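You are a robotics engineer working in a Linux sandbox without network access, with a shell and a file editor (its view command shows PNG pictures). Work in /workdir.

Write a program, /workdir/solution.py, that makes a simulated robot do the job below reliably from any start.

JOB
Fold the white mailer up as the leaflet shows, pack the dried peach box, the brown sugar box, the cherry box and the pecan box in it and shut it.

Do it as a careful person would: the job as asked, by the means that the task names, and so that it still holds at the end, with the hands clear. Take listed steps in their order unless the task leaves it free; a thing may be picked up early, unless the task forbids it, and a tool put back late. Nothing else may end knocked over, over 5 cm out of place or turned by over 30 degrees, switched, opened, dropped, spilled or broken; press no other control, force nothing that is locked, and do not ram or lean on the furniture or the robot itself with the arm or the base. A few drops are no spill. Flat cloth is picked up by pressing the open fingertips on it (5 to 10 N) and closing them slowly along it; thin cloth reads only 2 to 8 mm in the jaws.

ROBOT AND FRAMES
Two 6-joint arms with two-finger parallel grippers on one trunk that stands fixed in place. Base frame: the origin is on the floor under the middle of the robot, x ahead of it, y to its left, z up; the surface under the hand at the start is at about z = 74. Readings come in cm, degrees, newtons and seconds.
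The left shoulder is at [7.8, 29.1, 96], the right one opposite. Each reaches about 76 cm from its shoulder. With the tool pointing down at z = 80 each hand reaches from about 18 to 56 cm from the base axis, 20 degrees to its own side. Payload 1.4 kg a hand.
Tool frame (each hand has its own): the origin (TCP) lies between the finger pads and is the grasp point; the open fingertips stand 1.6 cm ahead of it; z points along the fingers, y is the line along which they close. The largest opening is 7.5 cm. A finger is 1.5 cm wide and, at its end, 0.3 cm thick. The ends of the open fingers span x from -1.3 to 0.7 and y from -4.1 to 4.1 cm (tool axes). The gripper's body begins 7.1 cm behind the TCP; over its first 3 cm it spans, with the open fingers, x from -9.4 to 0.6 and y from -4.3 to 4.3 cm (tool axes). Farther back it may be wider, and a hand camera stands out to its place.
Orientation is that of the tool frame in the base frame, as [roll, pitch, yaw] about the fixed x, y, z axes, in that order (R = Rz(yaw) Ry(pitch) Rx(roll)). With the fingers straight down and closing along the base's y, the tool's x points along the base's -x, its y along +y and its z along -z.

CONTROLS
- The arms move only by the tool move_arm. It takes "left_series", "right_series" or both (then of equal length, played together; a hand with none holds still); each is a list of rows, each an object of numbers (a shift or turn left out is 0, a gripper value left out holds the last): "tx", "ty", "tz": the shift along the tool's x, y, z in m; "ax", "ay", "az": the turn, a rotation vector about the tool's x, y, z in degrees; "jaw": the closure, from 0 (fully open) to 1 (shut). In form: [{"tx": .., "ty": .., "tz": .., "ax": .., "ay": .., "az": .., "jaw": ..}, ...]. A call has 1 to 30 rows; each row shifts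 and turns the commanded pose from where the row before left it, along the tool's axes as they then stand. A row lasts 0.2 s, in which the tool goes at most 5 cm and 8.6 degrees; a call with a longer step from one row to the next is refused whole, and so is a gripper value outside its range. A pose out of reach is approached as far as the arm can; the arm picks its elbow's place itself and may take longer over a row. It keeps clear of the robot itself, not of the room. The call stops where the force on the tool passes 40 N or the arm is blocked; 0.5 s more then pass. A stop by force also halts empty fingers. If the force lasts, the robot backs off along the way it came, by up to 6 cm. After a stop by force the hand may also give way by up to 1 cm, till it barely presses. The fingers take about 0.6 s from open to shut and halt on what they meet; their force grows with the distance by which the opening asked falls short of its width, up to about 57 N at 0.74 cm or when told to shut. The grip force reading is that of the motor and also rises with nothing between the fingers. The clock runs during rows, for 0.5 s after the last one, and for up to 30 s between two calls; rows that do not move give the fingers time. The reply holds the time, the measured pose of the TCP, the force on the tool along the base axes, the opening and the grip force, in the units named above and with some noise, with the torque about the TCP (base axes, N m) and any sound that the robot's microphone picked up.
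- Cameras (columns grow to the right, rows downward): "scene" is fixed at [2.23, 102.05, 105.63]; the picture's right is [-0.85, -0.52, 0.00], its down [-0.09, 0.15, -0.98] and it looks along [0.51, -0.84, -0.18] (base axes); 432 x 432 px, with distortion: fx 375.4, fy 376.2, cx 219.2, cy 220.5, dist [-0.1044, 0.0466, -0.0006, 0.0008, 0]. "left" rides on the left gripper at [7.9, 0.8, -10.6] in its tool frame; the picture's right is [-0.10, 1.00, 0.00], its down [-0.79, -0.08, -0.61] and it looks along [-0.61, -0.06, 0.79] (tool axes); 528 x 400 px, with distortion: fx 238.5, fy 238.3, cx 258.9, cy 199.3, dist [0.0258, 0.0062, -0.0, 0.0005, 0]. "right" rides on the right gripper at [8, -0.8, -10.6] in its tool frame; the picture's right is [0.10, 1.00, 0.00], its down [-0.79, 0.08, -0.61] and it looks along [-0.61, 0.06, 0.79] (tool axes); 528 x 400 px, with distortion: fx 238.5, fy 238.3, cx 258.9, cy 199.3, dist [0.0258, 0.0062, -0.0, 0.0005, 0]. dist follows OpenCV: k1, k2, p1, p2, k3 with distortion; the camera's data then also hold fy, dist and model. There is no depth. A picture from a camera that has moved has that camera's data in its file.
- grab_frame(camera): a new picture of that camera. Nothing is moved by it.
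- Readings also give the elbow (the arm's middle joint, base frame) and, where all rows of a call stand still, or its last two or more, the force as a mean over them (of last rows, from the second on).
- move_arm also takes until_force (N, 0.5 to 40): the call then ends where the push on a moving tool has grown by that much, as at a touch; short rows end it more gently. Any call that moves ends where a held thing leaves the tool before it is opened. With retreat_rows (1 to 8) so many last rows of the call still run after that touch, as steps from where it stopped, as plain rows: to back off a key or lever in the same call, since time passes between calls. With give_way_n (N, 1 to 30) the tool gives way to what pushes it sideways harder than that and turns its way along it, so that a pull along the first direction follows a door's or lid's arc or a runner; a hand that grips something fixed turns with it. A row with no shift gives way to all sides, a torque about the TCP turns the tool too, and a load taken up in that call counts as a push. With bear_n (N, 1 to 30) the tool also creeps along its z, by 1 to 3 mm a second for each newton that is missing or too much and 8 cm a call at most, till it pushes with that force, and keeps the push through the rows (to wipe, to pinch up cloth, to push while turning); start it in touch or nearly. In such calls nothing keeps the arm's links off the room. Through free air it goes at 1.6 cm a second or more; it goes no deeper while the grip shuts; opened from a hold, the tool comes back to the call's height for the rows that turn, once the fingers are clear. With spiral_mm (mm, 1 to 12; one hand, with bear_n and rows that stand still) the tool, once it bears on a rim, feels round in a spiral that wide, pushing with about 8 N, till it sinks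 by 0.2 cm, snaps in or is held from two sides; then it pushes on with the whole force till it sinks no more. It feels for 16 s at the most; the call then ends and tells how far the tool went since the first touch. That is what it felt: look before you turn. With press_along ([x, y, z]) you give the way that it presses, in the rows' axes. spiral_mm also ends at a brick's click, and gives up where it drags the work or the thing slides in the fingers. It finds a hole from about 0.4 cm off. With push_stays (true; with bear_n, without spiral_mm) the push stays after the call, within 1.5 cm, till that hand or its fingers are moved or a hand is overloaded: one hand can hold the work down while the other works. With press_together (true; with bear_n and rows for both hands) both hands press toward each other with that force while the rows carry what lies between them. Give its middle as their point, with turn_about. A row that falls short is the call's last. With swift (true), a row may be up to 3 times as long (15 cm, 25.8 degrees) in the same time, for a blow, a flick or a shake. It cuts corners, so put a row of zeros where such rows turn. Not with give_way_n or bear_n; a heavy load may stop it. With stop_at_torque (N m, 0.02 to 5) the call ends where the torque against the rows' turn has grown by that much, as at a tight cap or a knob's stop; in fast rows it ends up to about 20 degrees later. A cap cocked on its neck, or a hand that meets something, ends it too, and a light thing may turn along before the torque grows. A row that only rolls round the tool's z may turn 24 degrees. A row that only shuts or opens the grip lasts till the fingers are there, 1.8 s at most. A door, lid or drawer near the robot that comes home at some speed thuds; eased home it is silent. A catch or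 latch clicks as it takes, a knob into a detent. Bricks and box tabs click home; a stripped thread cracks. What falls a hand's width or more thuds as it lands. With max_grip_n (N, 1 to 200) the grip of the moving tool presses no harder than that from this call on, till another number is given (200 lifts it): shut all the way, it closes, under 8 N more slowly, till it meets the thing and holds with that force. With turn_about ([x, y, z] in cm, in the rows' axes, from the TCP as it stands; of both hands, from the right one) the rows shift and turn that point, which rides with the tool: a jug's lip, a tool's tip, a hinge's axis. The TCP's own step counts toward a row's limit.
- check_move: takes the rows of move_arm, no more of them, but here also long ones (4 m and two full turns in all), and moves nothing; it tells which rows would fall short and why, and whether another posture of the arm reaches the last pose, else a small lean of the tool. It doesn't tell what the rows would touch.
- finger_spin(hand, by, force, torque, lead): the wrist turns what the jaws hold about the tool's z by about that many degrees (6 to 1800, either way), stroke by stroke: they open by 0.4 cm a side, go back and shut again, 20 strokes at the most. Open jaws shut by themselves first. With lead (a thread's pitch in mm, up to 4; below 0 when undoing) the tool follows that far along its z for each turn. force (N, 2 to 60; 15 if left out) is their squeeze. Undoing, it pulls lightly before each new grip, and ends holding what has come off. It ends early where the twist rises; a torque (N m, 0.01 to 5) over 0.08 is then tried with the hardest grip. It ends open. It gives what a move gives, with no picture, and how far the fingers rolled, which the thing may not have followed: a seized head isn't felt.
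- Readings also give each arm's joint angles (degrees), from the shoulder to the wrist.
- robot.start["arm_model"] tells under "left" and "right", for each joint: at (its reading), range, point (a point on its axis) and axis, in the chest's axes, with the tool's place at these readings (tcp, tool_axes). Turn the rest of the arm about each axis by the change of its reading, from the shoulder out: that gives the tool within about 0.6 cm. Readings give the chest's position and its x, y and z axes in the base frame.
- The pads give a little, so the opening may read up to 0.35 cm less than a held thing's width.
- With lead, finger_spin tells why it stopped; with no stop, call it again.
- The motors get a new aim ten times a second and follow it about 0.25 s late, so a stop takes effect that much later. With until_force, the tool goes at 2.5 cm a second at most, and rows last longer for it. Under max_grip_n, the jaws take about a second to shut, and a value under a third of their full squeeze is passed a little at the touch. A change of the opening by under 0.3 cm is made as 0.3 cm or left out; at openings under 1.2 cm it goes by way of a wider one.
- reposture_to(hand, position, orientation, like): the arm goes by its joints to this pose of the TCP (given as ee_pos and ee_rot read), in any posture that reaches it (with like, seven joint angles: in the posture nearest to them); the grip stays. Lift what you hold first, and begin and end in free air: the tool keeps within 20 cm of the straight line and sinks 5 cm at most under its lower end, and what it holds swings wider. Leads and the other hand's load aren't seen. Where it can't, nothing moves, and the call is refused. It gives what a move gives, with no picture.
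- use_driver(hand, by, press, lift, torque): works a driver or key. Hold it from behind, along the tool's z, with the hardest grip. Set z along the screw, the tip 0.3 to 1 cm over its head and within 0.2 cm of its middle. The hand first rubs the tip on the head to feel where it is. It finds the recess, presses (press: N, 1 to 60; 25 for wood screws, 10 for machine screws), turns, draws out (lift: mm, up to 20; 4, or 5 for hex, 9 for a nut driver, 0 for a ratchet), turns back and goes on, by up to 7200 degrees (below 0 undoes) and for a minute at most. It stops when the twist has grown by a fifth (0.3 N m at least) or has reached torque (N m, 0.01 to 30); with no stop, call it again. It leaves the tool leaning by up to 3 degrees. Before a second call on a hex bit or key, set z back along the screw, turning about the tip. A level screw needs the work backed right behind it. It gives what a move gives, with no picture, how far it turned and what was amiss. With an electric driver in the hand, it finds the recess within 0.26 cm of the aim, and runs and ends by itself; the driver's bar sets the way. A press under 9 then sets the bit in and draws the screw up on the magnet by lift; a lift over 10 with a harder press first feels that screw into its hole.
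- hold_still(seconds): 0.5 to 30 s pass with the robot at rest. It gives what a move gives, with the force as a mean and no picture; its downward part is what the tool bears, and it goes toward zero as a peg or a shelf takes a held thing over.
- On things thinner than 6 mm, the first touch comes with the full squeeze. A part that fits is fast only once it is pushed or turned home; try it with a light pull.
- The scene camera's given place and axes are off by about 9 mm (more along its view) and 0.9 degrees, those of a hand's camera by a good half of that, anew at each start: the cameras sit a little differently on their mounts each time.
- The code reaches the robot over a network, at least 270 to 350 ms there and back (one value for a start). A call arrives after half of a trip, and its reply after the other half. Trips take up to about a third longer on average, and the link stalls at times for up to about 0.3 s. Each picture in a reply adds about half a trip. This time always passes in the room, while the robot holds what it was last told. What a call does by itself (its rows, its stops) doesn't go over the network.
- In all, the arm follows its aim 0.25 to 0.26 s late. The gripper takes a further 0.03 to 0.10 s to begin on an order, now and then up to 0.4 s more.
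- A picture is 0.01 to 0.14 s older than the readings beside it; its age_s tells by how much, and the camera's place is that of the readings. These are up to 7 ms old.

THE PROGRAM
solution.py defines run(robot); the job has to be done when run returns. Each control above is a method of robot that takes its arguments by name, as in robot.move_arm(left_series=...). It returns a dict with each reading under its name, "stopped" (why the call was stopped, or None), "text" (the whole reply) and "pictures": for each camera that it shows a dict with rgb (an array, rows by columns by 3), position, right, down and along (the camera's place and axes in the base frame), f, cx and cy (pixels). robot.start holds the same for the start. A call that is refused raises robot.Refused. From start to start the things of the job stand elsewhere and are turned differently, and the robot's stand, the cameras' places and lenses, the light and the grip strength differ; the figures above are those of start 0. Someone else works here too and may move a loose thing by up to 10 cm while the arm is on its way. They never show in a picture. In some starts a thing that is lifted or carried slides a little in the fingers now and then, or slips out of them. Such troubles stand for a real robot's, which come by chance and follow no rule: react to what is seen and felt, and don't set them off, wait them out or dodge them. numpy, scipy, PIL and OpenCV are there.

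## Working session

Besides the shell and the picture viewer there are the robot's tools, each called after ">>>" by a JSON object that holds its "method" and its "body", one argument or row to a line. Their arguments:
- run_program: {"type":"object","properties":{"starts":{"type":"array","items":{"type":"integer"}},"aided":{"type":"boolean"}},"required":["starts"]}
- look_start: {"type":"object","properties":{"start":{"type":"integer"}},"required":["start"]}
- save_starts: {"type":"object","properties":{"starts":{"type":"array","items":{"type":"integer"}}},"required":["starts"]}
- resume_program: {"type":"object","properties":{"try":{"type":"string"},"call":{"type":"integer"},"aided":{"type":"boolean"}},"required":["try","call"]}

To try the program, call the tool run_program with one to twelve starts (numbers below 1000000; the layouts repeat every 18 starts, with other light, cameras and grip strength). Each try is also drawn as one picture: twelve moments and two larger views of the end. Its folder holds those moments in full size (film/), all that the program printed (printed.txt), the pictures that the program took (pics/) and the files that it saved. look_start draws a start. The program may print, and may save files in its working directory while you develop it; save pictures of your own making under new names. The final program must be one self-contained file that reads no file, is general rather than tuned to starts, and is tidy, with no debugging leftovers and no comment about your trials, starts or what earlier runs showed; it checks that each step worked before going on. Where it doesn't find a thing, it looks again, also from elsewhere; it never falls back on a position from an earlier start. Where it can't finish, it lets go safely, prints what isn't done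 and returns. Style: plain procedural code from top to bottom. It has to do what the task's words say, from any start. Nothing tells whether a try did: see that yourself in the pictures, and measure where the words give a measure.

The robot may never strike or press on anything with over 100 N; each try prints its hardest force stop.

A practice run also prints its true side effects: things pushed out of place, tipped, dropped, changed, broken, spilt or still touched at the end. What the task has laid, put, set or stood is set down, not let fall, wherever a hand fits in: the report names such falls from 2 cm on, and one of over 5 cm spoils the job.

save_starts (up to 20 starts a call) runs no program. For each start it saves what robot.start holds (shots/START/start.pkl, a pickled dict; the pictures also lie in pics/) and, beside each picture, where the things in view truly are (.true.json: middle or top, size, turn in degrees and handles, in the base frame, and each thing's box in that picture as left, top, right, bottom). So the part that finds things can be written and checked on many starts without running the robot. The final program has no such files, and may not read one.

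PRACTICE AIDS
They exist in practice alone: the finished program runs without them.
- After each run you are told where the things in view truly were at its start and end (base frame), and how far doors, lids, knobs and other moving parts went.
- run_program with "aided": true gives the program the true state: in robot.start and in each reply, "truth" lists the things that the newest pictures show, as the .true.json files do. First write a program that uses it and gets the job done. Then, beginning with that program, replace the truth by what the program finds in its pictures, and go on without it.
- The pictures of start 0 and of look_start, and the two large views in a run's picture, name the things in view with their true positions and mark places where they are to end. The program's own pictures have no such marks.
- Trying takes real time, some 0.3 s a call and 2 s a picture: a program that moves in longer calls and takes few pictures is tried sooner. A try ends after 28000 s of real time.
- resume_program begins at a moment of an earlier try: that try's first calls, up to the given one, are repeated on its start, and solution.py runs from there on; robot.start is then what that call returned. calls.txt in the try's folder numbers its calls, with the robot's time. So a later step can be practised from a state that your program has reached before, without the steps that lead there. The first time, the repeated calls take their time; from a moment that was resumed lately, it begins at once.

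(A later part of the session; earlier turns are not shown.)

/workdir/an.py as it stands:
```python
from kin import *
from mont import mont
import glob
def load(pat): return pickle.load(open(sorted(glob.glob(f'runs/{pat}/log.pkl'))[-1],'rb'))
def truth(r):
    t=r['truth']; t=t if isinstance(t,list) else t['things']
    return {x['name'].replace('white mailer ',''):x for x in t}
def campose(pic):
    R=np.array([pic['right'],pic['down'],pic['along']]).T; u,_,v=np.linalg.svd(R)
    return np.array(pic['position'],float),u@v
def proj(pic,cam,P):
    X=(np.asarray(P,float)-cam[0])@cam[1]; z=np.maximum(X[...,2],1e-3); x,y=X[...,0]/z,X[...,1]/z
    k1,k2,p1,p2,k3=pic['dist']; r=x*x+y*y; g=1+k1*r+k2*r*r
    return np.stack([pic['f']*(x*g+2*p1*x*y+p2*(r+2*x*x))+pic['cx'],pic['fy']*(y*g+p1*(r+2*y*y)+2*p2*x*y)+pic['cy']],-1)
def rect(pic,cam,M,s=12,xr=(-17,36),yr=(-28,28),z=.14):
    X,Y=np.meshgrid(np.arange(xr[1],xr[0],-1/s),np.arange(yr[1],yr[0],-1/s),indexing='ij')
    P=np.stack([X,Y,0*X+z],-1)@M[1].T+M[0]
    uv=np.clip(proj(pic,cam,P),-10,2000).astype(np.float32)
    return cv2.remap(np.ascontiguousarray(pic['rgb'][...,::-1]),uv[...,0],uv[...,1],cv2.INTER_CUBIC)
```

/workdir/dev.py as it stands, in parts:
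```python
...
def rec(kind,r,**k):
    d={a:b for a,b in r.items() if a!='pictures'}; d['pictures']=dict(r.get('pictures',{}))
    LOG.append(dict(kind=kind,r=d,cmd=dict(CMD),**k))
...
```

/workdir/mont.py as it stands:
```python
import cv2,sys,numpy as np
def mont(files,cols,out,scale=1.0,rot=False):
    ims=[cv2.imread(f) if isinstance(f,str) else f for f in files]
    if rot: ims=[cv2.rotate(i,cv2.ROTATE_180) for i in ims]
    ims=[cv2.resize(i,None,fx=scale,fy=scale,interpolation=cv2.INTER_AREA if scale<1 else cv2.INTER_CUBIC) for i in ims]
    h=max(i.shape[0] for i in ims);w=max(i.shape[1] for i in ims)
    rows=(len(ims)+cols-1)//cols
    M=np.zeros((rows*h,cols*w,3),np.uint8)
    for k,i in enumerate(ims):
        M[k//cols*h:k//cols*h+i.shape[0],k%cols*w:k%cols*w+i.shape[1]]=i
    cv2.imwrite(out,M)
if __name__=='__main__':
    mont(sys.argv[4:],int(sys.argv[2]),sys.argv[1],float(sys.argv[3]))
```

```bash
cd /workdir; cat runs/012*/o.txt
```

```text
side3 e[-0.3 -0.1 -0.5] F[-0.  3. -3.] 0.9 0.3 0.2
side6 e[-0.3 -0.  -0.3] F[ 0.  4. -3.] 2.6 2.2 2.1
side10 e[-0.3 -0.  -0.4] F[-0.  4. -3.] 4.2 4.1 3.7
side15 e[-0.3  0.  -0.5] F[-1.  4. -3.] 6.7 6.3 5.9
side20 e[-0.3  0.  -0.4] F[ 0.  3. -4.] 9.8 8.4 7.8
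side25 e[-0.3  0.  -0.6] F[-2.  3. -3.] 11.3 11.0 10.4
side30 e[-0.2 -1.2 -0.7] F[-0.  1. -3.] 0.8 -0.8 -0.8
side40 e[ 0.  -1.1 -0.8] F[-1.  1. -4.] 0.8 -0.8 -0.8
free e[-0.2  0.1 -0. ] F[-7. -1. -1.] ? -0.8 -0.8
free e[-0.1  0.3  0. ] F[-8. -1. -1.] ? -0.8 -0.8
front0 e[0.5 0.3 0.1] F[-11.   0.  -4.] 0.1
front3 e[ 0.6  0.3 -0.2] F[-11.   4.  -5.] 0.3
front6 e[ 0.6  0.2 -0.4] F[-11.   3.  -5.] 2.2
front10 e[ 0.5  0.2 -0.4] F[-12.  -0.  -5.] 5.7
front15 e[ 0.4  0.2 -0.6] F[-12.   1.  -5.] 9.1
front20 e[ 0.3  0.2 -0.9] F[-13.   1.  -6.] 11.5
front25 e[ 0.2  0.3 -1.2] F[-10.   1.  -6.] 14.2
front30 e[ 0.   0.3 -1.4] F[-11.   1.  -6.] 17.3
front40 e[-0.5  0.3 -1.9] F[-10.   1.  -5.] 21.9
front50 e[ 1.6 -0.6 -1.5] F[-4.  3.  1.] 7.6
free e[-0.3  0.3 -0.1] F[ 4. -4. -2.] 7.6
to70 e[-0.   0.1 -0.1] F[-6.  4.  0.] 10.0
free e[-0.   0.3  0.2] F[ 5. -3. -2.] 10.0
to90 e[ 0.  0. -0.] F[-7.  4. -0.] 9.6
free e[-0.1  0.3 -0. ] F[ 5. -5. -3.] 9.6
to110 e[-0.1  0.2 -0.1] F[-7.  4.  0.] 9.7
free e[-0.1  0.1 -0. ] F[ 4. -3. -1.] 9.7
to130 e[-0.2  0.1 -0.1] F[-7.  5.  1.] 9.6
free e[-0.3  0.3  0.1] F[ 4. -3. -2.] 9.5
free e[-0.3  0.2  0.1] F[ 3. -3. -2.] 9.5
```

```bash
cd /workdir; python3 - <<'E'
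from an import *
ims=[]
for s in range(18):
    r=pickle.load(open(f'shots/{s}/start.pkl','rb')); pic=r['pictures']['scene']; k=2.6
    im=rect(pic,campose(pic),(np.array([0,0,74.]),np.eye(3)),s=k,xr=(0,90),yr=(-65,65))
    for x in range(10,90,10):
        for y in range(-60,61,10): cv2.circle(im,(int((65-y)*k),int((90-x)*k)),2 if (x,y)==(40,0) else 1,(255,0,0),-1)
    cv2.putText(im,str(s),(300,20),0,.6,(0,255,255)); ims.append(im)
mont(ims,4,'v/a.png')
E
```

```text
(no output)
```

View /workdir/v/a.png

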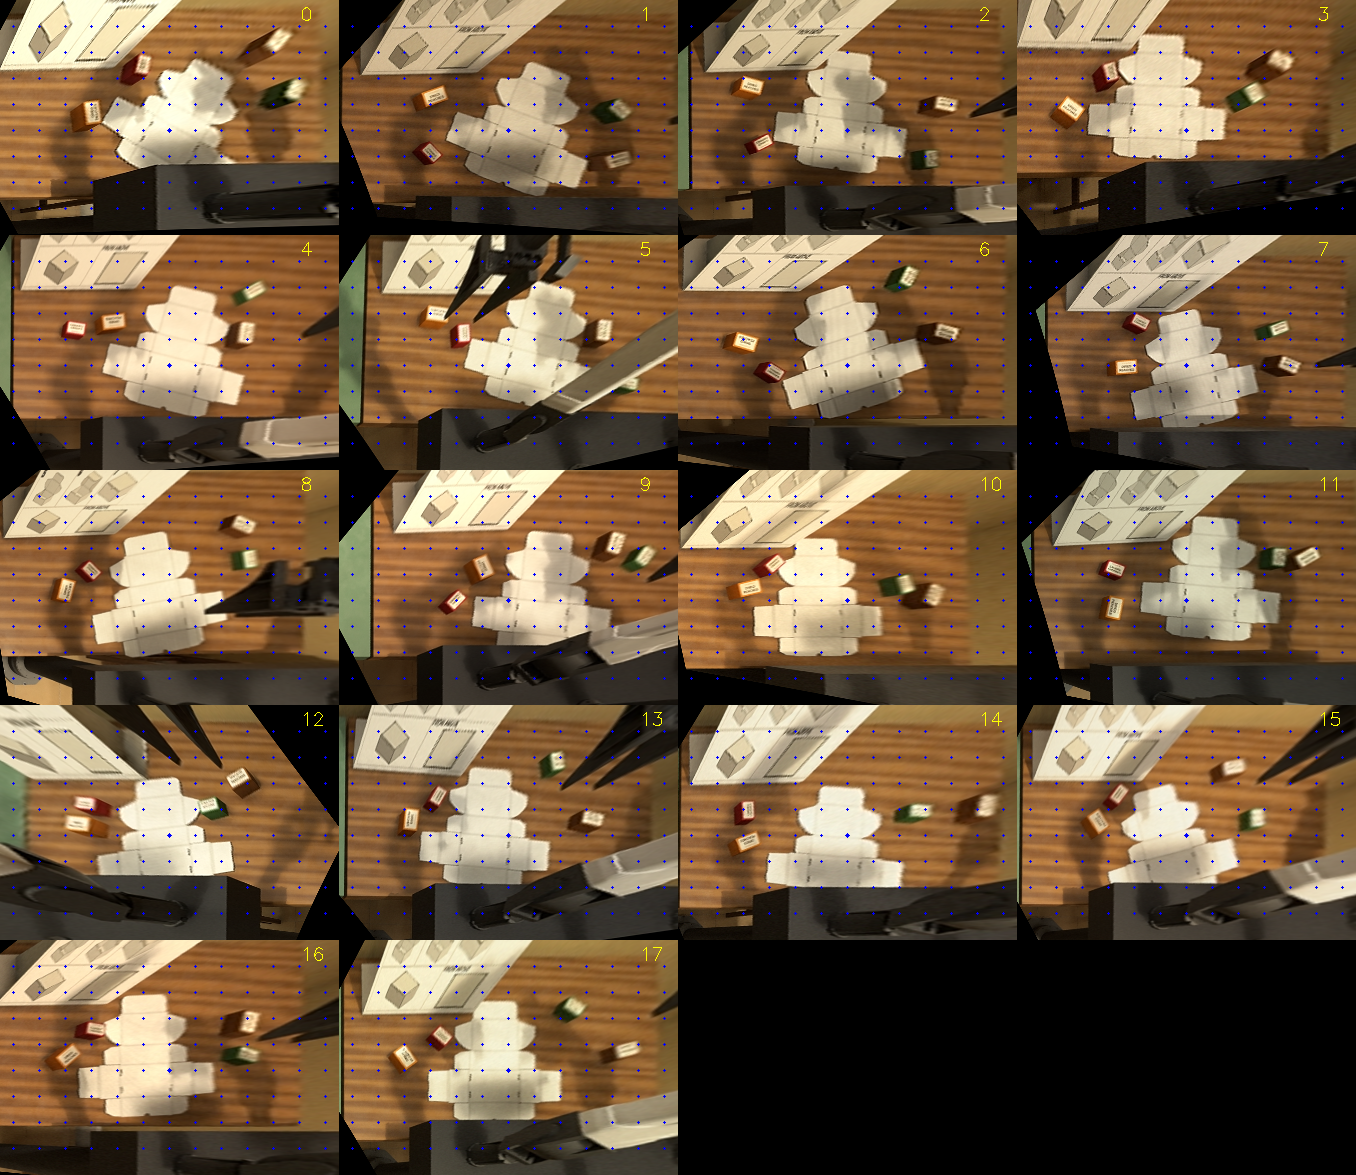

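```bash
cd /workdir; ls; wc -l *.py; cat kin.py; cat model.py
```

```text
CAL.pkl
V.pkl
an.py
cal0.py
cal1.py
dev.py
dry.py
e1.py
e2.py
e3.py
e4.py
e5.py
e6.py
fit0.py
fit1.py
fit2.py
kin.py
lib0.py
mk.sh
model.py
mont.py
mot.py
o.txt
pics
runs
shots
show.py
solution.py
start0
v
   19 an.py
   52 cal0.py
   32 cal1.py
   44 dev.py
    8 dry.py
   25 e1.py
   20 e2.py
   19 e3.py
   32 e4.py
   18 e5.py
   24 e6.py
   48 fit0.py
   33 fit1.py
   37 fit2.py
   42 kin.py
   21 lib0.py
   14 model.py
   13 mont.py
   54 mot.py
   20 show.py
  186 solution.py
  761 total
import numpy as np, cv2, pickle
from scipy.spatial.transform import Rotation as Rot
np.set_printoptions(precision=2,suppress=True,linewidth=200)
def rotm(rpy): return Rot.from_euler('xyz',rpy,degrees=True).as_matrix()
def rv(v): return Rot.from_rotvec(v,degrees=True).as_matrix()
def rvec(R): return Rot.from_matrix(R).as_rotvec(degrees=True)
def Rx(a):
    c,s=np.cos(np.radians(a)),np.sin(np.radians(a)); return np.array([[1,0,0],[0,c,-s],[0,s,c]])
def Ry(a):
    c,s=np.cos(np.radians(a)),np.sin(np.radians(a)); return np.array([[c,0,s],[0,1,0],[-s,0,c]])
def Rz(a):
    c,s=np.cos(np.radians(a)),np.sin(np.radians(a)); return np.array([[c,-s,0],[s,c,0],[0,0,1]])
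DOWN=np.diag([-1.,1,-1])
SIDE={'left':1,'right':-1}
def pose(r,h): return np.array(r[h+'_ee_pos'],float),rotm(r[h+'_ee_rot'])
def joints(r,h): return np.array(r[h+'_joint angles'],float)[[0,1,3,4,5,6]]
UPPER,FORE,BEND,WRIST,HAND,CRANK=26.4,25.224,13.76,7.39,16.64,4.40
LIM=np.array([[-148,173],[-88,118],[2,175],[-88,88],[2,178],[-118,118]],float)
def frames(h,q):
    s=SIDE[h]; R1=Rz(-s*q[0]); b=np.array([6,30*s,96.]); p2=b+R1@[2,0,0]
    p3=p2+R1@Ry(q[1])@[0,0,UPPER]; p4=p3+R1@Ry(q[1]+q[2]-BEND)@[0,0,FORE]
    R4=R1@Ry(q[1]+q[2]+q[3]); p5=p4+R4@[0,0,WRIST]
    R=R4@Rx(-s*(q[4]-90))@Rz(-s*q[5]); p=p5+R@[CRANK,0,HAND]
    pts=np.array([b,p2,p3,p4,p5,p5]); ax=np.array([[0,0,-s],R1[:,1],R1[:,1],R1[:,1],-s*R4[:,0],-s*R[:,2]])
    return p,R,pts,ax
def fk(h,q): return frames(h,q)[:2]
def jac(h,q):
    p,R,pts,ax=frames(h,q); return np.vstack([np.cross(ax,p-pts).T,ax.T])
def ik(h,p,R):
    s=SIDE[h]; w=np.asarray(p)-R@[CRANK,0,HAND]-[6,30*s,96]
    a=np.degrees(np.arctan2(w[1],w[0])); R1=Rz(a); z=R1.T@R[:,2]
    pitch=np.degrees(np.arctan2(z[0],z[2]))%360
    L=Ry(pitch).T@R1.T@R
    roll=np.degrees(np.arctan2(-L[1,2],L[2,2])); spin=np.degrees(np.arctan2(-L[0,1],L[0,0]))
    u=np.hypot(w[0],w[1])-2-WRIST*np.sin(np.radians(pitch)); v=w[2]-WRIST*np.cos(np.radians(pitch))
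    c=(u*u+v*v-UPPER**2-FORE**2)/(2*UPPER*FORE); e=np.arccos(np.clip(c,-1,1))
    q2=np.degrees(np.arctan2(u,v)-np.arctan2(FORE*np.sin(e),UPPER+FORE*np.cos(e)))
    q3=np.degrees(e)+BEND
    q=np.array([-s*a,q2,q3,pitch-q2-q3,90-s*roll,-s*spin])
    if c>1: q[2]=-100*(c-1)
    return q
def margin(q): return min((q-LIM[:,0]).min(),(LIM[:,1]-q).min(),q[2]-20)
# arm error model
PRIOR=np.r_[0,0,0,1.0,0,0, .05,.05,.5,.6, [-.08]*6, 0,0,0, 0,0,0, 0,0,0, 0,0,0]
SIGMA=np.r_[.6,.6,.6,1.5,1.5,2.5, .06,.12,.3,.3, [.05]*6, .6,.4,.6, .4,.7,.1, .4,.4,.5, .4,.4,.4]
def grav(h,q):
    p,R,pts,ax=frames(h,q)
    c=np.array([pts[0],(pts[1]+pts[2])/2,(pts[2]+pts[3])/2,(pts[3]+pts[4])/2,pts[4]+R[:,2]*3,pts[4]+R[:,2]*8]); m=np.array([0,1.47,.98,.47,.4,.6])
    d=np.cumsum((m[:,None]*c)[::-1],0)[::-1]-np.cumsum(m[::-1])[::-1,None]*pts
    return .0981*(d[:,0]*ax[:,1]-d[:,1]*ax[:,0])
def true_pose(h,q,sg,X,g=None):
    g=grav(h,q) if g is None else g
    p,R=fk(h,q+X[:6]+np.r_[0,X[6:10],0]*g+X[10:16]*sg)
    b=np.array([6,30*SIDE[h],96]); B=rv(X[19:22])
    return b+B@(p-b)+X[16:19],B@R
def true_cam(tool,mount,X): return tool[0]+tool[1]@(mount[0]+X[22:25]),tool[1]@rv(X[25:28])@mount[1]
```

```bash
cd /workdir; cat dev.py; cat mot.py; cat e4.py; cat mk.sh; cat dry.py; cat show.py
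```

```text
LOG=[]; CMD={}; ST={}
def init(robot):
    ST['robot']=robot; ST['r']=robot.start
    for h in SIDE: CMD[h]=pose(robot.start,h)
    rec('start',robot.start)
def rec(kind,r,**k):
    d={a:b for a,b in r.items() if a!='pictures'}; d['pictures']=dict(r.get('pictures',{}))
    LOG.append(dict(kind=kind,r=d,cmd=dict(CMD),**k))
def dump(): pickle.dump(LOG,open('log.pkl','wb'))
def row(a,b,jaw=None):
    t=a[1].T@(b[0]-a[0])/100; w=rvec(a[1].T@b[1])
    d=dict(zip(('tx','ty','tz','ax','ay','az'),map(float,[*t,*w])))
    if jaw is not None: d['jaw']=float(jaw)
    return d
def line(a,b,v=3,w=6,n=None):
    a=(np.array(a[0],float),a[1]); b=(np.array(b[0],float),b[1]); r=rvec(a[1].T@b[1])
    n=n or int(max(1,np.ceil(np.linalg.norm(b[0]-a[0])/v),np.ceil(np.linalg.norm(r)/w)))
    return [(a[0]+(b[0]-a[0])*i/n,a[1]@rv(r*i/n)) for i in range(1,n+1)]
def jline(h,a,b):
    qa,qb=ik(h,*a),ik(h,*b); n=1
    while True:
        P=[a]+[fk(h,qa+(qb-qa)*i/n) for i in range(1,n+1)]
        if all(np.linalg.norm(x[0]-y[0])<3.5 and np.linalg.norm(rvec(x[1].T@y[1]))<7.5 for x,y in zip(P,P[1:])): return P[1:]
        n+=1
def play(paths,jaw={},**kw):
    n=max(map(len,paths.values()))
    paths={h:list(P)+[P[-1]]*(n-len(P)) for h,P in paths.items()}
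    for h,P in paths.items():
        for x in P:
            if margin(ik(h,*x))<0: dump(); raise Exception(f'reach {h} {x[0]} {ik(h,*x)}')
    for i in range(0,n,30):
        a={}
        for h,P in paths.items():
            Q=[CMD[h]]+P[i:i+30]; a[h+'_series']=[row(x,y,jaw.get(h)) for x,y in zip(Q,Q[1:])]; CMD[h]=Q[-1]
        r=ST['r']=ST['robot'].move_arm(**a,**kw); rec('move',r)
        if r['stopped'] or 'out of reach' in r['text']: print(len(LOG)-1,'STOP',r['stopped'],[l for l in r['text'].split('\n') if 'reach' in l]); break
    return r
def go(h,p,R,jaw=None,v=3,w=6,**kw): return play({h:line(CMD[h],(p,R),v,w)},{h:jaw},**kw)
def jgo(h,p,R,jaw=None): return play({h:jline(h,CMD[h],(np.array(p,float),R))},{h:jaw})
def grab(c):
    r=ST['robot'].grab_frame(camera=c); rec('grab',r,cam=c,last=LOG[-1].get('last',LOG[-1]['r'])); return r
def truth(r):
    t=r['truth']; t=t if isinstance(t,list) else t['things']
    return {x['name'].replace('white mailer ',''):x for x in t}
HANDS=('left','right')
KP=np.array([80,80,80,10,10,10.])
class A: pass
ARM={h:A() for h in HANDS}
def setup(robot,run='003_start2'):
    init(robot); C=pickle.load(open('/workdir/CAL.pkl','rb'))
    for h,a in ARM.items():
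        a.X,a.mount=C[run,h]; a.lag=np.array([.22,1.2,.85,.85,.9,.8]); a.q=ik(h,*CMD[h]); a.s=np.zeros(6); a.F=np.zeros(3); a.u=a.q.copy()
        a.pose=true_pose(h,a.q,a.s,a.X); a.w=robot.start[h+'_width']; a.trim=np.zeros(6)
def solve(h,P):
    a=ARM[h]; t=ik(h,*P); q=t-a.X[:6]
    for _ in range(3): q=q+t-ik(h,*true_pose(h,q,a.s,a.X))
    return q
def now(h):
    a=ARM[h]; return true_pose(h,ik(h,*pose(ST['r'],h)),a.s,a.X)
def command(h,P,F):
    a=ARM[h]; q=solve(h,P); u=q+np.degrees(jac(h,q)[:3].T@F/100/KP)+a.trim
    a.s=np.clip(a.s+(u-a.u)/.1,-1,1); a.u=u; a.q=q; a.pose=P; a.F=F
    return fk(h,np.clip(u+a.lag*a.s,LIM[:,0]+.5,LIM[:,1]-.5))
def W(p=None,R=None,w=None,F=None,v=2.5,n=None): return dict(p=p,R=R,w=w,F=F,v=v,n=n)
def move(left=None,right=None,**kw):
    S={}
    for h,ws in (('left',left),('right',right)):
        if ws is None: continue
        a=ARM[h]; S[h]=[(CMD[h],a.w)]
        for x in ([ws] if isinstance(ws,dict) else ws):
            P=line(a.pose,(a.pose[0] if x['p'] is None else x['p'],a.pose[1] if x['R'] is None else x['R']),x['v'],5,x['n'])
            F0=a.F; F1=F0 if x['F'] is None else np.zeros(3)+x['F']; w0=a.w; a.w=w0 if x['w'] is None else x['w']
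            for i,y in enumerate(P):
                if margin(solve(h,y))<0: dump(); raise Exception(f'reach {h} {y[0]} {solve(h,y)}')
                f=(i+1)/len(P); S[h].append((command(h,y,F0+(F1-F0)*f),a.w))
    n=max(map(len,S.values())); rows={h:[] for h in S}
    for h in S: S[h]+=[S[h][-1]]*(n-len(S[h]))
    for i in range(1,n):
        k=max(len(line(S[h][i-1][0],S[h][i][0],4.8,8.4)) for h in S)
        for h in S: rows[h]+=[(y,S[h][i][1]) for y in line(S[h][i-1][0],S[h][i][0],n=k)]
    for i in range(0,len(rows[h]),30):
        arg={}
        for h in S:
            arg[h+'_series']=[]
            for y,w in rows[h][i:i+30]: arg[h+'_series'].append(row(CMD[h],y,np.clip(1-w/7.5,0,1))); CMD[h]=y
        r=ST['r']=ST['robot'].move_arm(**arg,**kw); rec('move',r,want={h:ARM[h].pose for h in HANDS},now={h:now(h) for h in HANDS},tag=ST.get('tag',''))
        if r['stopped'] or 'out of reach' in r['text']: dump(); raise Exception(f"{r['stopped']} {[l for l in r['text'].splitlines() if 'reach' in l]}")
    return r
def settle(*hs,tol=.12):
    for it in range(4):
        move(**{h:W(n=2) for h in hs}); todo=[]
        for h in hs:
            a=ARM[h]
            if np.linalg.norm(now(h)[0]-a.pose[0])>tol and it<3:
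                e=a.q-ik(h,*pose(ST['r'],h)); a.trim+=e*(abs(e)>.1); todo.append(h)
        hs=todo
        if not hs: return
def tag(s): ST['tag']=s
def run(robot):
    setup(robot); grab('scene')
    c=np.array([39.0,1.5,74]); M=Rz(-8); out=[]
    def at(p,R,tip=(0,0,1.6),**k): R=M@R@DOWN; return W(c+M@p-R@tip,R,**k)
    def note(s,*names):
        p,Q=now('left'); e=M.T@(p-ARM['left'].pose[0]); T=truth(ST['r'])
        out.append(f"{s} e{e.round(1)} F{(M.T@ST['r']['left_wrist_force']).round(0)} "+' '.join(str(T[n]['now']) if n in T else '?' for n in names)); open('o.txt','w').write('\n'.join(out))
    H=Rx(30); R=Rz(-90); tip=(0,.25,1.6)
    move(right=at([4,-8,8],H,w=0),left=at([-10,12,12],R,w=0))
    move(right=[at([4,-2,1],H),at([4,-2,.3],H),W(F=[0,0,-22],n=4)])
    grab('left')
    # side chain
    R=Rx(0); tip=(0,-.25,1.6); N=('left outer wall','left wall top','left inner wall')
    arc=lambda a,r,o=0:np.array([2,9.83,.14])+Rx(a)@[0,r,-.14-o]
    move(left=[at([2,26,4],R,tip),at([2,26,.5],R,tip),at([2,26,0],R,tip,F=[0,0,-3],n=3),at([2,24.9,0],R,tip,n=3),W(F=M@[0,-5,-3],n=4)]); grab('left')
    for a in (3,6,10,15,20,25,30,40):
        move(left=at(arc(a,15.05),R,tip,F=M@Rx(a)@[0,-4,0],n=3)); note(f'side{a}',*N)
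    move(left=[W(F=0,n=3),at([2,27,10],R)]); note('free',*N)
    robot.hold_still(seconds=10); move(left=W(n=1)); note('free',*N)
    # front wall
    R=Rz(-90); tip=(0,.25,1.6); N=('front wall',)
    arc=lambda a,r,o=0:np.array([-6.15,3,.14])+Ry(a)@[-r,0,-.14-o]
    move(left=[at([-10,20,14],R),at([-14.5,3,4],R,tip),at([-14.5,3,.5],R,tip),at([-14.5,3,0],R,tip,F=[0,0,-3],n=3),at([-13.4,3,0],R,tip,n=3)]); grab('scene')
    move(left=W(F=M@[13,0,-6],n=8),right=W(F=M@[-5,0,-22],n=8))
    for a in (0,3,6,10,15,20,25,30,40,50):
        move(left=at(arc(a,7.28),R,tip,F=M@Ry(a)@[13,0,0],n=3)); note(f'front{a}',*N)
    move(left=[W(F=0,n=3),at([-15,3,4],R)]); note('free',*N)
    for A in (70,90,110,130):
        move(left=[at(arc(0,8.5,-.3),R)]+[at(arc(a,6.5,.4),R) for a in np.arange(10,A+1,10)]+[W(n=2)]); note(f'to{A}',*N)
        move(left=[at(arc(a,6.5,.4),R) for a in np.arange(A,29,-10)]+[at(arc(20,9,.4),R)]); note('free',*N)
    robot.hold_still(seconds=25); move(left=W(n=1)); note('free',*N)
    dump()
cat kin.py model.py dev.py mot.py $1 > solution.py; python3 dry.py
import pickle,sys,runpy
class R:
    class Refused(Exception): pass
    def __init__(s):
        import glob
        s.start=pickle.load(open('runs/003_start2/log.pkl','rb'))[0]['r']
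    def __getattr__(s,n): return lambda **k:dict(s.start)
g=runpy.run_path('solution.py'); g['run'].__globals__['dump']=lambda:0; g['run'](R()); print('dry ok')
from an import *
import sys
L=load(sys.argv[1] if len(sys.argv)>1 else '*'); i0=int(sys.argv[2]) if len(sys.argv)>2 else 0
AB={'front wall':'F','back wall':'B','lid':'L','tuck flap':'T'}
for s in ('left','right'):
    for n,a in (('front ear','fe'),('back ear','be'),('outer wall','O'),('wall top','t'),('inner wall','I'),('lid wing','W')): AB[s+' '+n]=s[0]+a
m=truth(L[0]['r'])['white mailer']; c=np.array(m['centre'][:2]+[74]); M=Rz(m['yaw']+90); last={}
np.set_printoptions(precision=1)
for i,e in enumerate(L):
    if e['kind']!='move' or i<i0: continue
    r=e['r']; T=truth(r); s=f"{i} {e['tag']} "
    for h in SIDE:
        p=M.T@(e['now'][h][0]+e['now'][h][1][:,2]*1.6-c); d=M.T@(e['now'][h][0]-e['want'][h][0])
        if np.linalg.norm(np.r_[p,d]-last.get(h,0))>.1: s+=f"{h[0].upper()}{p} e{d} w{r[h+'_width']:.1f} "; last[h]=np.r_[p,d]
    if 'white mailer' in T:
        m=T['white mailer']; t=f"M{M.T@(m['centre']-c)} {m['yaw']:.0f} {m['tilt']} "
        if t!=last.get('m'): s+=t; last['m']=t
    for n,a in AB.items():
        if n in T and abs(T[n]['now']-last.get(n,0))>.9: s+=f"{a}={T[n]['now']:.0f} "; last[n]=T[n]['now']
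    print(' '.join(s.split()),*[l for l in r['text'].splitlines() if 'sound' in l or 'heard' in l])
```

View /workdir/start0/pics/000_scene.png

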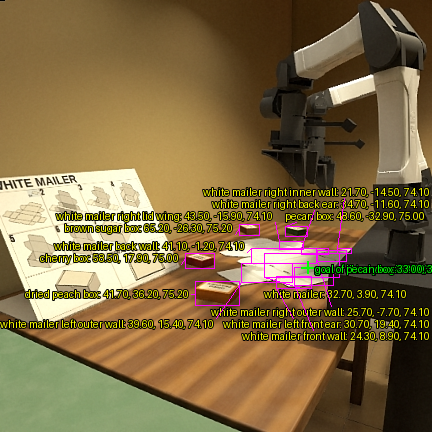

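```bash
cd /workdir; cat an.py; cat mont.py; cat fit0.py; cat cal1.py; cat e2.py; ls runs; cat shots/2/pics/*scene*.true.json | head -c 3000
```

```text
from kin import *
from mont import mont
import glob
def load(pat): return pickle.load(open(sorted(glob.glob(f'runs/{pat}/log.pkl'))[-1],'rb'))
def truth(r):
    t=r['truth']; t=t if isinstance(t,list) else t['things']
    return {x['name'].replace('white mailer ',''):x for x in t}
def campose(pic):
    R=np.array([pic['right'],pic['down'],pic['along']]).T; u,_,v=np.linalg.svd(R)
    return np.array(pic['position'],float),u@v
def proj(pic,cam,P):
    X=(np.asarray(P,float)-cam[0])@cam[1]; z=np.maximum(X[...,2],1e-3); x,y=X[...,0]/z,X[...,1]/z
    k1,k2,p1,p2,k3=pic['dist']; r=x*x+y*y; g=1+k1*r+k2*r*r
    return np.stack([pic['f']*(x*g+2*p1*x*y+p2*(r+2*x*x))+pic['cx'],pic['fy']*(y*g+p1*(r+2*y*y)+2*p2*x*y)+pic['cy']],-1)
def rect(pic,cam,M,s=12,xr=(-17,36),yr=(-28,28),z=.14):
    X,Y=np.meshgrid(np.arange(xr[1],xr[0],-1/s),np.arange(yr[1],yr[0],-1/s),indexing='ij')
    P=np.stack([X,Y,0*X+z],-1)@M[1].T+M[0]
    uv=np.clip(proj(pic,cam,P),-10,2000).astype(np.float32)
    return cv2.remap(np.ascontiguousarray(pic['rgb'][...,::-1]),uv[...,0],uv[...,1],cv2.INTER_CUBIC)
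import cv2,sys,numpy as np
def mont(files,cols,out,scale=1.0,rot=False):
    ims=[cv2.imread(f) if isinstance(f,str) else f for f in files]
    if rot: ims=[cv2.rotate(i,cv2.ROTATE_180) for i in ims]
    ims=[cv2.resize(i,None,fx=scale,fy=scale,interpolation=cv2.INTER_AREA if scale<1 else cv2.INTER_CUBIC) for i in ims]
    h=max(i.shape[0] for i in ims);w=max(i.shape[1] for i in ims)
    rows=(len(ims)+cols-1)//cols
    M=np.zeros((rows*h,cols*w,3),np.uint8)
    for k,i in enumerate(ims):
        M[k//cols*h:k//cols*h+i.shape[0],k%cols*w:k%cols*w+i.shape[1]]=i
    cv2.imwrite(out,M)
if __name__=='__main__':
    mont(sys.argv[4:],int(sys.argv[2]),sys.argv[1],float(sys.argv[3]))
from an import *
from scipy.optimize import least_squares
from scipy.ndimage import map_coordinates, gaussian_filter
# straight edges of one half: (x0,y0,x1,y1), outside to the left of travel
SEG=np.array([(-13.42,1.5,-13.42,9),(-13.18,10,-13.05,12.3),(-12.78,13.14,-11.86,14.82),(-11.3,15.22,-7.3,15.22),(-6.29,15.6,-6.29,16.9),(-5.85,17.8,-5.6,24.4),(-1.6,24.9,1.6,24.9),(5.6,24.4,5.85,17.8),(6.29,16.9,6.29,15.6),(7.3,15.22,11.3,15.22),(11.86,14.82,12.78,13.14),(19.1,15.1,22.2,15.1),(22.72,14.52,24.61,9.23),(26,8.27,29.6,8.27),(32.12,5.6,32.12,0),(16.1,13.15,18.4,14.95)])
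def samples(SEG):
    P=[];N=[];I=[]
    for k,(a,b,c,d) in enumerate(SEG):
        L=np.hypot(c-a,d-b); n=np.array([-(d-b),c-a,0])/L
        for t in np.linspace(0,1,max(3,int(L/.4))):
            for s in (1,-1):
                P.append([a+(c-a)*t,s*(b+(d-b)*t),0]);N.append(n*[1,s,1]);I.append((k,t))
    return np.array(P),np.array(N),np.array(I)
def moved(cam,x): return cam[0]+x[:3],rv(x[3:])@cam[1]
def fitcam(pic,cam,M,SEG,spans=(30,20,12,6,3,3)):
    P,N,I=samples(SEG); P=P@M[1].T+M[0]; N=N@M[1].T
    im=pic['rgb'].astype(float); B=gaussian_filter(im[...,2],.6); Rr=gaussian_filter(im[...,0],.6)
    for span in spans:
        Q=P.copy(); Q[:,2]=np.where(((cam[0]-P)*N).sum(1)>0,74.0,74.28)
        u=proj(pic,cam,Q); t=proj(pic,cam,Q+.05*np.cross(N,[0,0,1]))-u; n=t[:,::-1]*[1,-1]; n/=np.linalg.norm(n,axis=1)[:,None]+1e-9
        n*=np.sign(((proj(pic,cam,Q+.05*N)-u)*n).sum(1))[:,None]
        s=np.arange(-span-3,span+3.01,.25); xy=u[:,None]+s[:,None]*n[:,None]
        b=map_coordinates(B,[xy[...,1],xy[...,0]],order=1,mode='nearest'); r=map_coordinates(Rr,[xy[...,1],xy[...,0]],order=1,mode='nearest')
        g=b[:,9:-15]-b[:,15:-9]; ok=(r[:,24:]>1.7*b[:,24:])&(b[:,:-24]>1.4*b[:,24:])
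        g=g*ok; k=g.argmax(1); k=np.clip(k,2,g.shape[1]-3); ii=np.arange(len(k)); g0=b[:,9:-15]-b[:,15:-9]; a_,b_,c_=g0[ii,k-2],g0[ii,k],g0[ii,k+2]; d=s[12:-12][k]+.5*np.clip((c_-a_)/(2*np.maximum(2*b_-a_-c_,1e-6)),-1,1); m=u+d[:,None]*n
        good=(g.max(1)>8)&(m>5).all(1)&(m<[523,395]).all(1)&(abs(d)<span)
        f=lambda x:((proj(pic,moved(cam,x),Q[good])-m[good])*n[good]).sum(1)
        o=least_squares(lambda x:np.r_[f(x),x*(1 if span>5 else .1)],np.zeros(6),loss='cauchy',f_scale=span/6); res=f(o.x); cam=moved(cam,o.x)
    sc=((proj(pic,cam,Q+.1*N)-proj(pic,cam,Q))*n).sum(1)*10
    return cam,dict(I=I[good],res=res,sc=sc[good],Q=Q[good],m=m[good],n=n[good],facing=Q[good,2]<74.1)
if __name__=='__main__':
    V=[]
    for run in ('003_start2','003_start11'):
        L=load(run); m=truth(L[0]['r'])['white mailer']; M=(np.array(m['centre'][:2]+[74.14]),Rz(m['yaw']+90))
        for i,e in enumerate(L):
            if e['kind']=='grab' and e['cam']!='scene':
                pic=e['r']['pictures'][e['cam']]; V.append(dict(run=run,i=i,h=e['cam'],pic=pic,cam=campose(pic),M=M,r=L[i-1]['r'],cmd=e['cmd']))
    for it in range(4):
        for v in V: v['cam'],v['o']=fitcam(v['pic'],v['cam'],v['M'],SEG,*([(4,3)] if it else []))
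        print(np.array([np.median(abs(v['o']['res'])) for v in V]))
        for k in range(len(SEG)):
            t,e,w,fc=[np.concatenate([f(v['o'])[v['o']['I'][:,0]==k] for v in V]) for f in (lambda o:o['I'][:,1],lambda o:-o['res']/o['sc'],lambda o:o['sc'],lambda o:o['facing'])]
            x=least_squares(lambda x:((x[0]*(1-t)+x[1]*t-e)*w)[~fc],[0,0],loss='cauchy',f_scale=.3).x
            a,b,c,d=SEG[k]; n=np.array([-(d-b),c-a])/np.hypot(c-a,d-b)
            if abs(n).max()>.999: x[:]=x.mean()
            SEG[k]+=np.r_[n*x[0],n*x[1]]
            if it==3: print(SEG[k],np.median(e[fc]) if fc.any() else None,fc.sum(),(~fc).sum())
    pickle.dump(V,open('V.pkl','wb'))
from fit0 import *
exec(open('model.py').read())
V=pickle.load(open('V.pkl','rb'))
def tip(im,u):
    x0,y0=int(u[0])-24,int(u[1])-20; a=cv2.resize(im[y0:y0+48,x0:x0+48].astype(np.float32),None,fx=4,fy=4,interpolation=cv2.INTER_CUBIC)
    lo=np.percentile(a[-30:],15); hi=np.percentile(a[:60],15); n,lab,st,_=cv2.connectedComponentsWithStats((a<(lo+hi)/2).astype(np.uint8))
    m=lab==1+st[1:,4].argmax(); ys,xs=np.nonzero(m); top=np.nonzero(m.sum(1)>=10)[0][0]; x=xs[ys<top+8].mean()
    return np.array([x0+(x+.5)/4-.5,y0+top/4-.5])
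CAL={}
for run in ('003_start2','003_start11'):
  L=load(run)
  for h in SIDE:
    W=[v for v in V if v['run']==run and v['h']==h]
    for v in W:
        p,R=pose(L[0]['r'],h); c,C=campose(L[0]['r']['pictures'][h]); mount=R.T@(c-p),R.T@C; c,C=campose(v['pic']); R=C@mount[1].T; v['q']=ik(h,c-R@mount[0],R); v['g']=grav(h,v['q']); v['sg']=np.sign(ik(h,*v['cmd'][h])-v['q'])
    pic=W[0]['pic']; T=np.array([[.57,0,1.6]])
    u=np.array([tip(np.percentile([v['pic']['rgb'][...,0] for v in W],70,axis=0),proj(pic,mount,T[0]))])
    if 1:
        T=np.r_[T,[[.57,-3.92,1.6],[.57,3.92,1.6]]]; u=np.r_[u,[tip(L[0]['r']['pictures'][h]['rgb'][...,0],proj(pic,mount,t)) for t in T[1:]]]
    if (run,h)==('003_start2','left'): T,u=T[:2],u[:2]
    def res(X):
        o=[(X-PRIOR)/SIGMA,((proj(pic,true_cam((np.zeros(3),np.eye(3)),mount,X),T)-u)*[2,w]).ravel()]
        for v in W:
            b=v['o']; k=abs(b['res'])<.5
            o.append(((proj(pic,true_cam(true_pose(h,v['q'],v['sg'],X,v['g']),mount,X),b['Q'][k])-b['m'][k])*b['n'][k]).sum(1)*.4)
        return np.concatenate(o)
    for w in (0,2):
        o=least_squares(res,PRIOR); CAL[run,h]=o.x,mount
        print(h,w,o.cost,(proj(pic,true_cam((np.zeros(3),np.eye(3)),mount,o.x),T)-u).ravel())
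    print(o.x)
    print('lag',np.median([abs(ik(h,*v['cmd'][h])-v['q']) for v in W],0))
pickle.dump(CAL,open('CAL.pkl','wb'))
def run(robot):
    init(robot)
    rng=np.random.default_rng(1)
    T={t['name']:t for t in robot.start['truth']} if isinstance(robot.start['truth'],list) else {t['name']:t for t in robot.start['truth']['things']}
    c=np.array(T['white mailer']['centre'])
    home={h:(np.array([25,48.*SIDE[h],98]),Rz(40*SIDE[h])@DOWN) for h in SIDE}
    for h in SIDE: jgo(h,*home[h],1)
    for h in SIDE:
        k=0
        while k<16:
            p=np.array([rng.uniform(28,58),c[1]+rng.uniform(-22,22),rng.uniform(84,100)])
            R=Rz(rng.uniform(-180,180))@Ry(rng.uniform(-20,45))@Rx(rng.uniform(-35,35))@DOWN
            cam=p+R@[8,0,-10.6]; d=R@[-.4,0,.9]; hit=cam+d*(74-cam[2])/d[2]
            if margin(ik(h,p,R))<5 or np.linalg.norm(hit[:2]-c[:2]-[6,0])>12 or cam[0]<22: continue
            P=jline(h,CMD[h],(p,R))
            if min(x[0][2] for x in P)<82 or min(x[0][0] for x in P)<24: continue
            play({h:P}); grab(h); k+=1
        jgo(h,*home[h])
    grab('scene')
    dump()
002_start17
003_start11
003_start2
004_start2
005_start2
006_start2
007_start2
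008_start2
009_start2
010_start2
011_start2
012_start2
{"time_s": 0.0, "things": [{"name": "white mailer", "centre": [39.0, 1.5, 74.1], "size": [19.6, 12.3, 0.3], "yaw": -98.0, "tilt": 0, "foot_top_z": [74.0, 74.3], "box": [203, 239, 270, 271]}, {"name": "dried peach box", "centre": [56.1, 38.4, 75.2], "size": [8.0, 5.2, 2.4], "yaw": -106.0, "tilt": 0, "foot_top_z": [74.0, 76.4], "box": [102, 288, 143, 317]}, {"name": "white mailer inside", "top": [39.4, 1.5, 74.3], "size": [15.2, 9.6], "yaw": -98.0}, {"name": "brown sugar box", "centre": [49.1, -33.2, 75.2], "size": [8.0, 5.2, 2.4], "yaw": 78.0, "tilt": 0, "foot_top_z": [74.0, 76.4], "box": [227, 204, 250, 218]}, {"name": "cherry box", "centre": [35.1, 34.0, 75.0], "size": [6.8, 4.6, 2.1], "yaw": 117.0, "tilt": 0, "foot_top_z": [74.0, 76.1], "box": [202, 296, 226, 321]}, {"name": "pecan box", "centre": [29.1, -28.4, 75.0], "size": [6.8, 4.6, 2.1], "yaw": 1.0, "tilt": 0, "foot_top_z": [74.0, 76.1], "box": [279, 215, 301, 227]}, {"name": "white mailer left front ear", "centre": [31.1, 15.0, 74.1], "handles": [[31.8, 17.1, 74.1]], "moves": "turns", "axis": [0.99, -0.14, 0.0], "pivot": [30.5, 12.3, 74.1], "now": -0.0, "shut_open": [90.0, 0.0], "box": [237, 271, 268, 285]}, {"name": "white mailer right front ear", "centre": [27.8, -9.3, 74.1], "handles": [[27.9, -11.5, 74.1]], "moves": "turns", "axis": [-0.99, 0.14, 0.0], "pivot": [28.0, -6.6, 74.1], "now": -0.0, "shut_open": [90.0, 0.0], "box": [271, 240, 294, 250]}, {"name": "white mailer left outer wall", "centre": [40.9, 14.9, 74.1], "moves": "turns", "axis": [0.99, -0.14, 0.0], "pivot": [40.4, 11.3, 74.1], "now": 0.0, "shut_open": [90.0, 0.0], "box": [190, 263, 244, 284]}, {"name": "white mailer left wall top", "centre": [41.4, 18.8, 74.1], "moves": "turns", "axis": [0.99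, -0.14, 0.0], "pivot": [41.4, 18.5, 74.1], "now": 0.0, "shut_open": [90.0, 0.0], "box": [190, 274, 231, 283]}, {"name": "white mailer front wall", "centre": [29.4, 2.8, 74.1], "moves": "turns", "axis": [0.14, 0.99, 0.0], "pivot": [33.0, 2.3, 74.1], "now": 0.0, "shut_open": [90.0, 0.0], "box": [244, 246, 292, 276]}, {"name": "white mailer left inner wall", "centre": [41.9, 22.7, 74.1], "handles": [[42.3, 25.5, 74.1]], "moves": "turns", "axis": [0.99, -0.14, 0.0], "pivot": [41.5, 19.2, 74.1], "now": 0.0, "shut_open": [90.0, 0.0], "box": [177, 275, 230, 296]}, {"name": "white mailer right outer wall", "centre": [37.2, -11.9, 74.1], "moves": "turns", "axis": [-0.99, 0.14, 0.0], "pivot": [37.7, -8.2, 74.1], "now": -0.0, "shut_open": [90.0, 0.0], "box": [233, 231, 277, 246]}, {"name": "white mailer right wall top", "centre": [36.7, -15.8, 74.1], "moves": "turns", "axis": [-0.99, 0.14, 0.0], "pivot": [36.7, -15.5, 74.1], "now": 0.0, "shut_open": [90.0, 0.0], "box": [243, 231, 277, 237]}, {"name": "white mailer right inner wall", "centre": [36.2, -19.7, 74.1], "handles": [[35.8, -22.5, 74.1]], "moves": "turns", "axis": [-0.99, 0.14, 0.0], "pivot": [36.6, -16.1, 74.1], "now": 0.0, "shut_open": [90.0, 0.0], "box": [244, 224, 283, 237]}, {"na
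```

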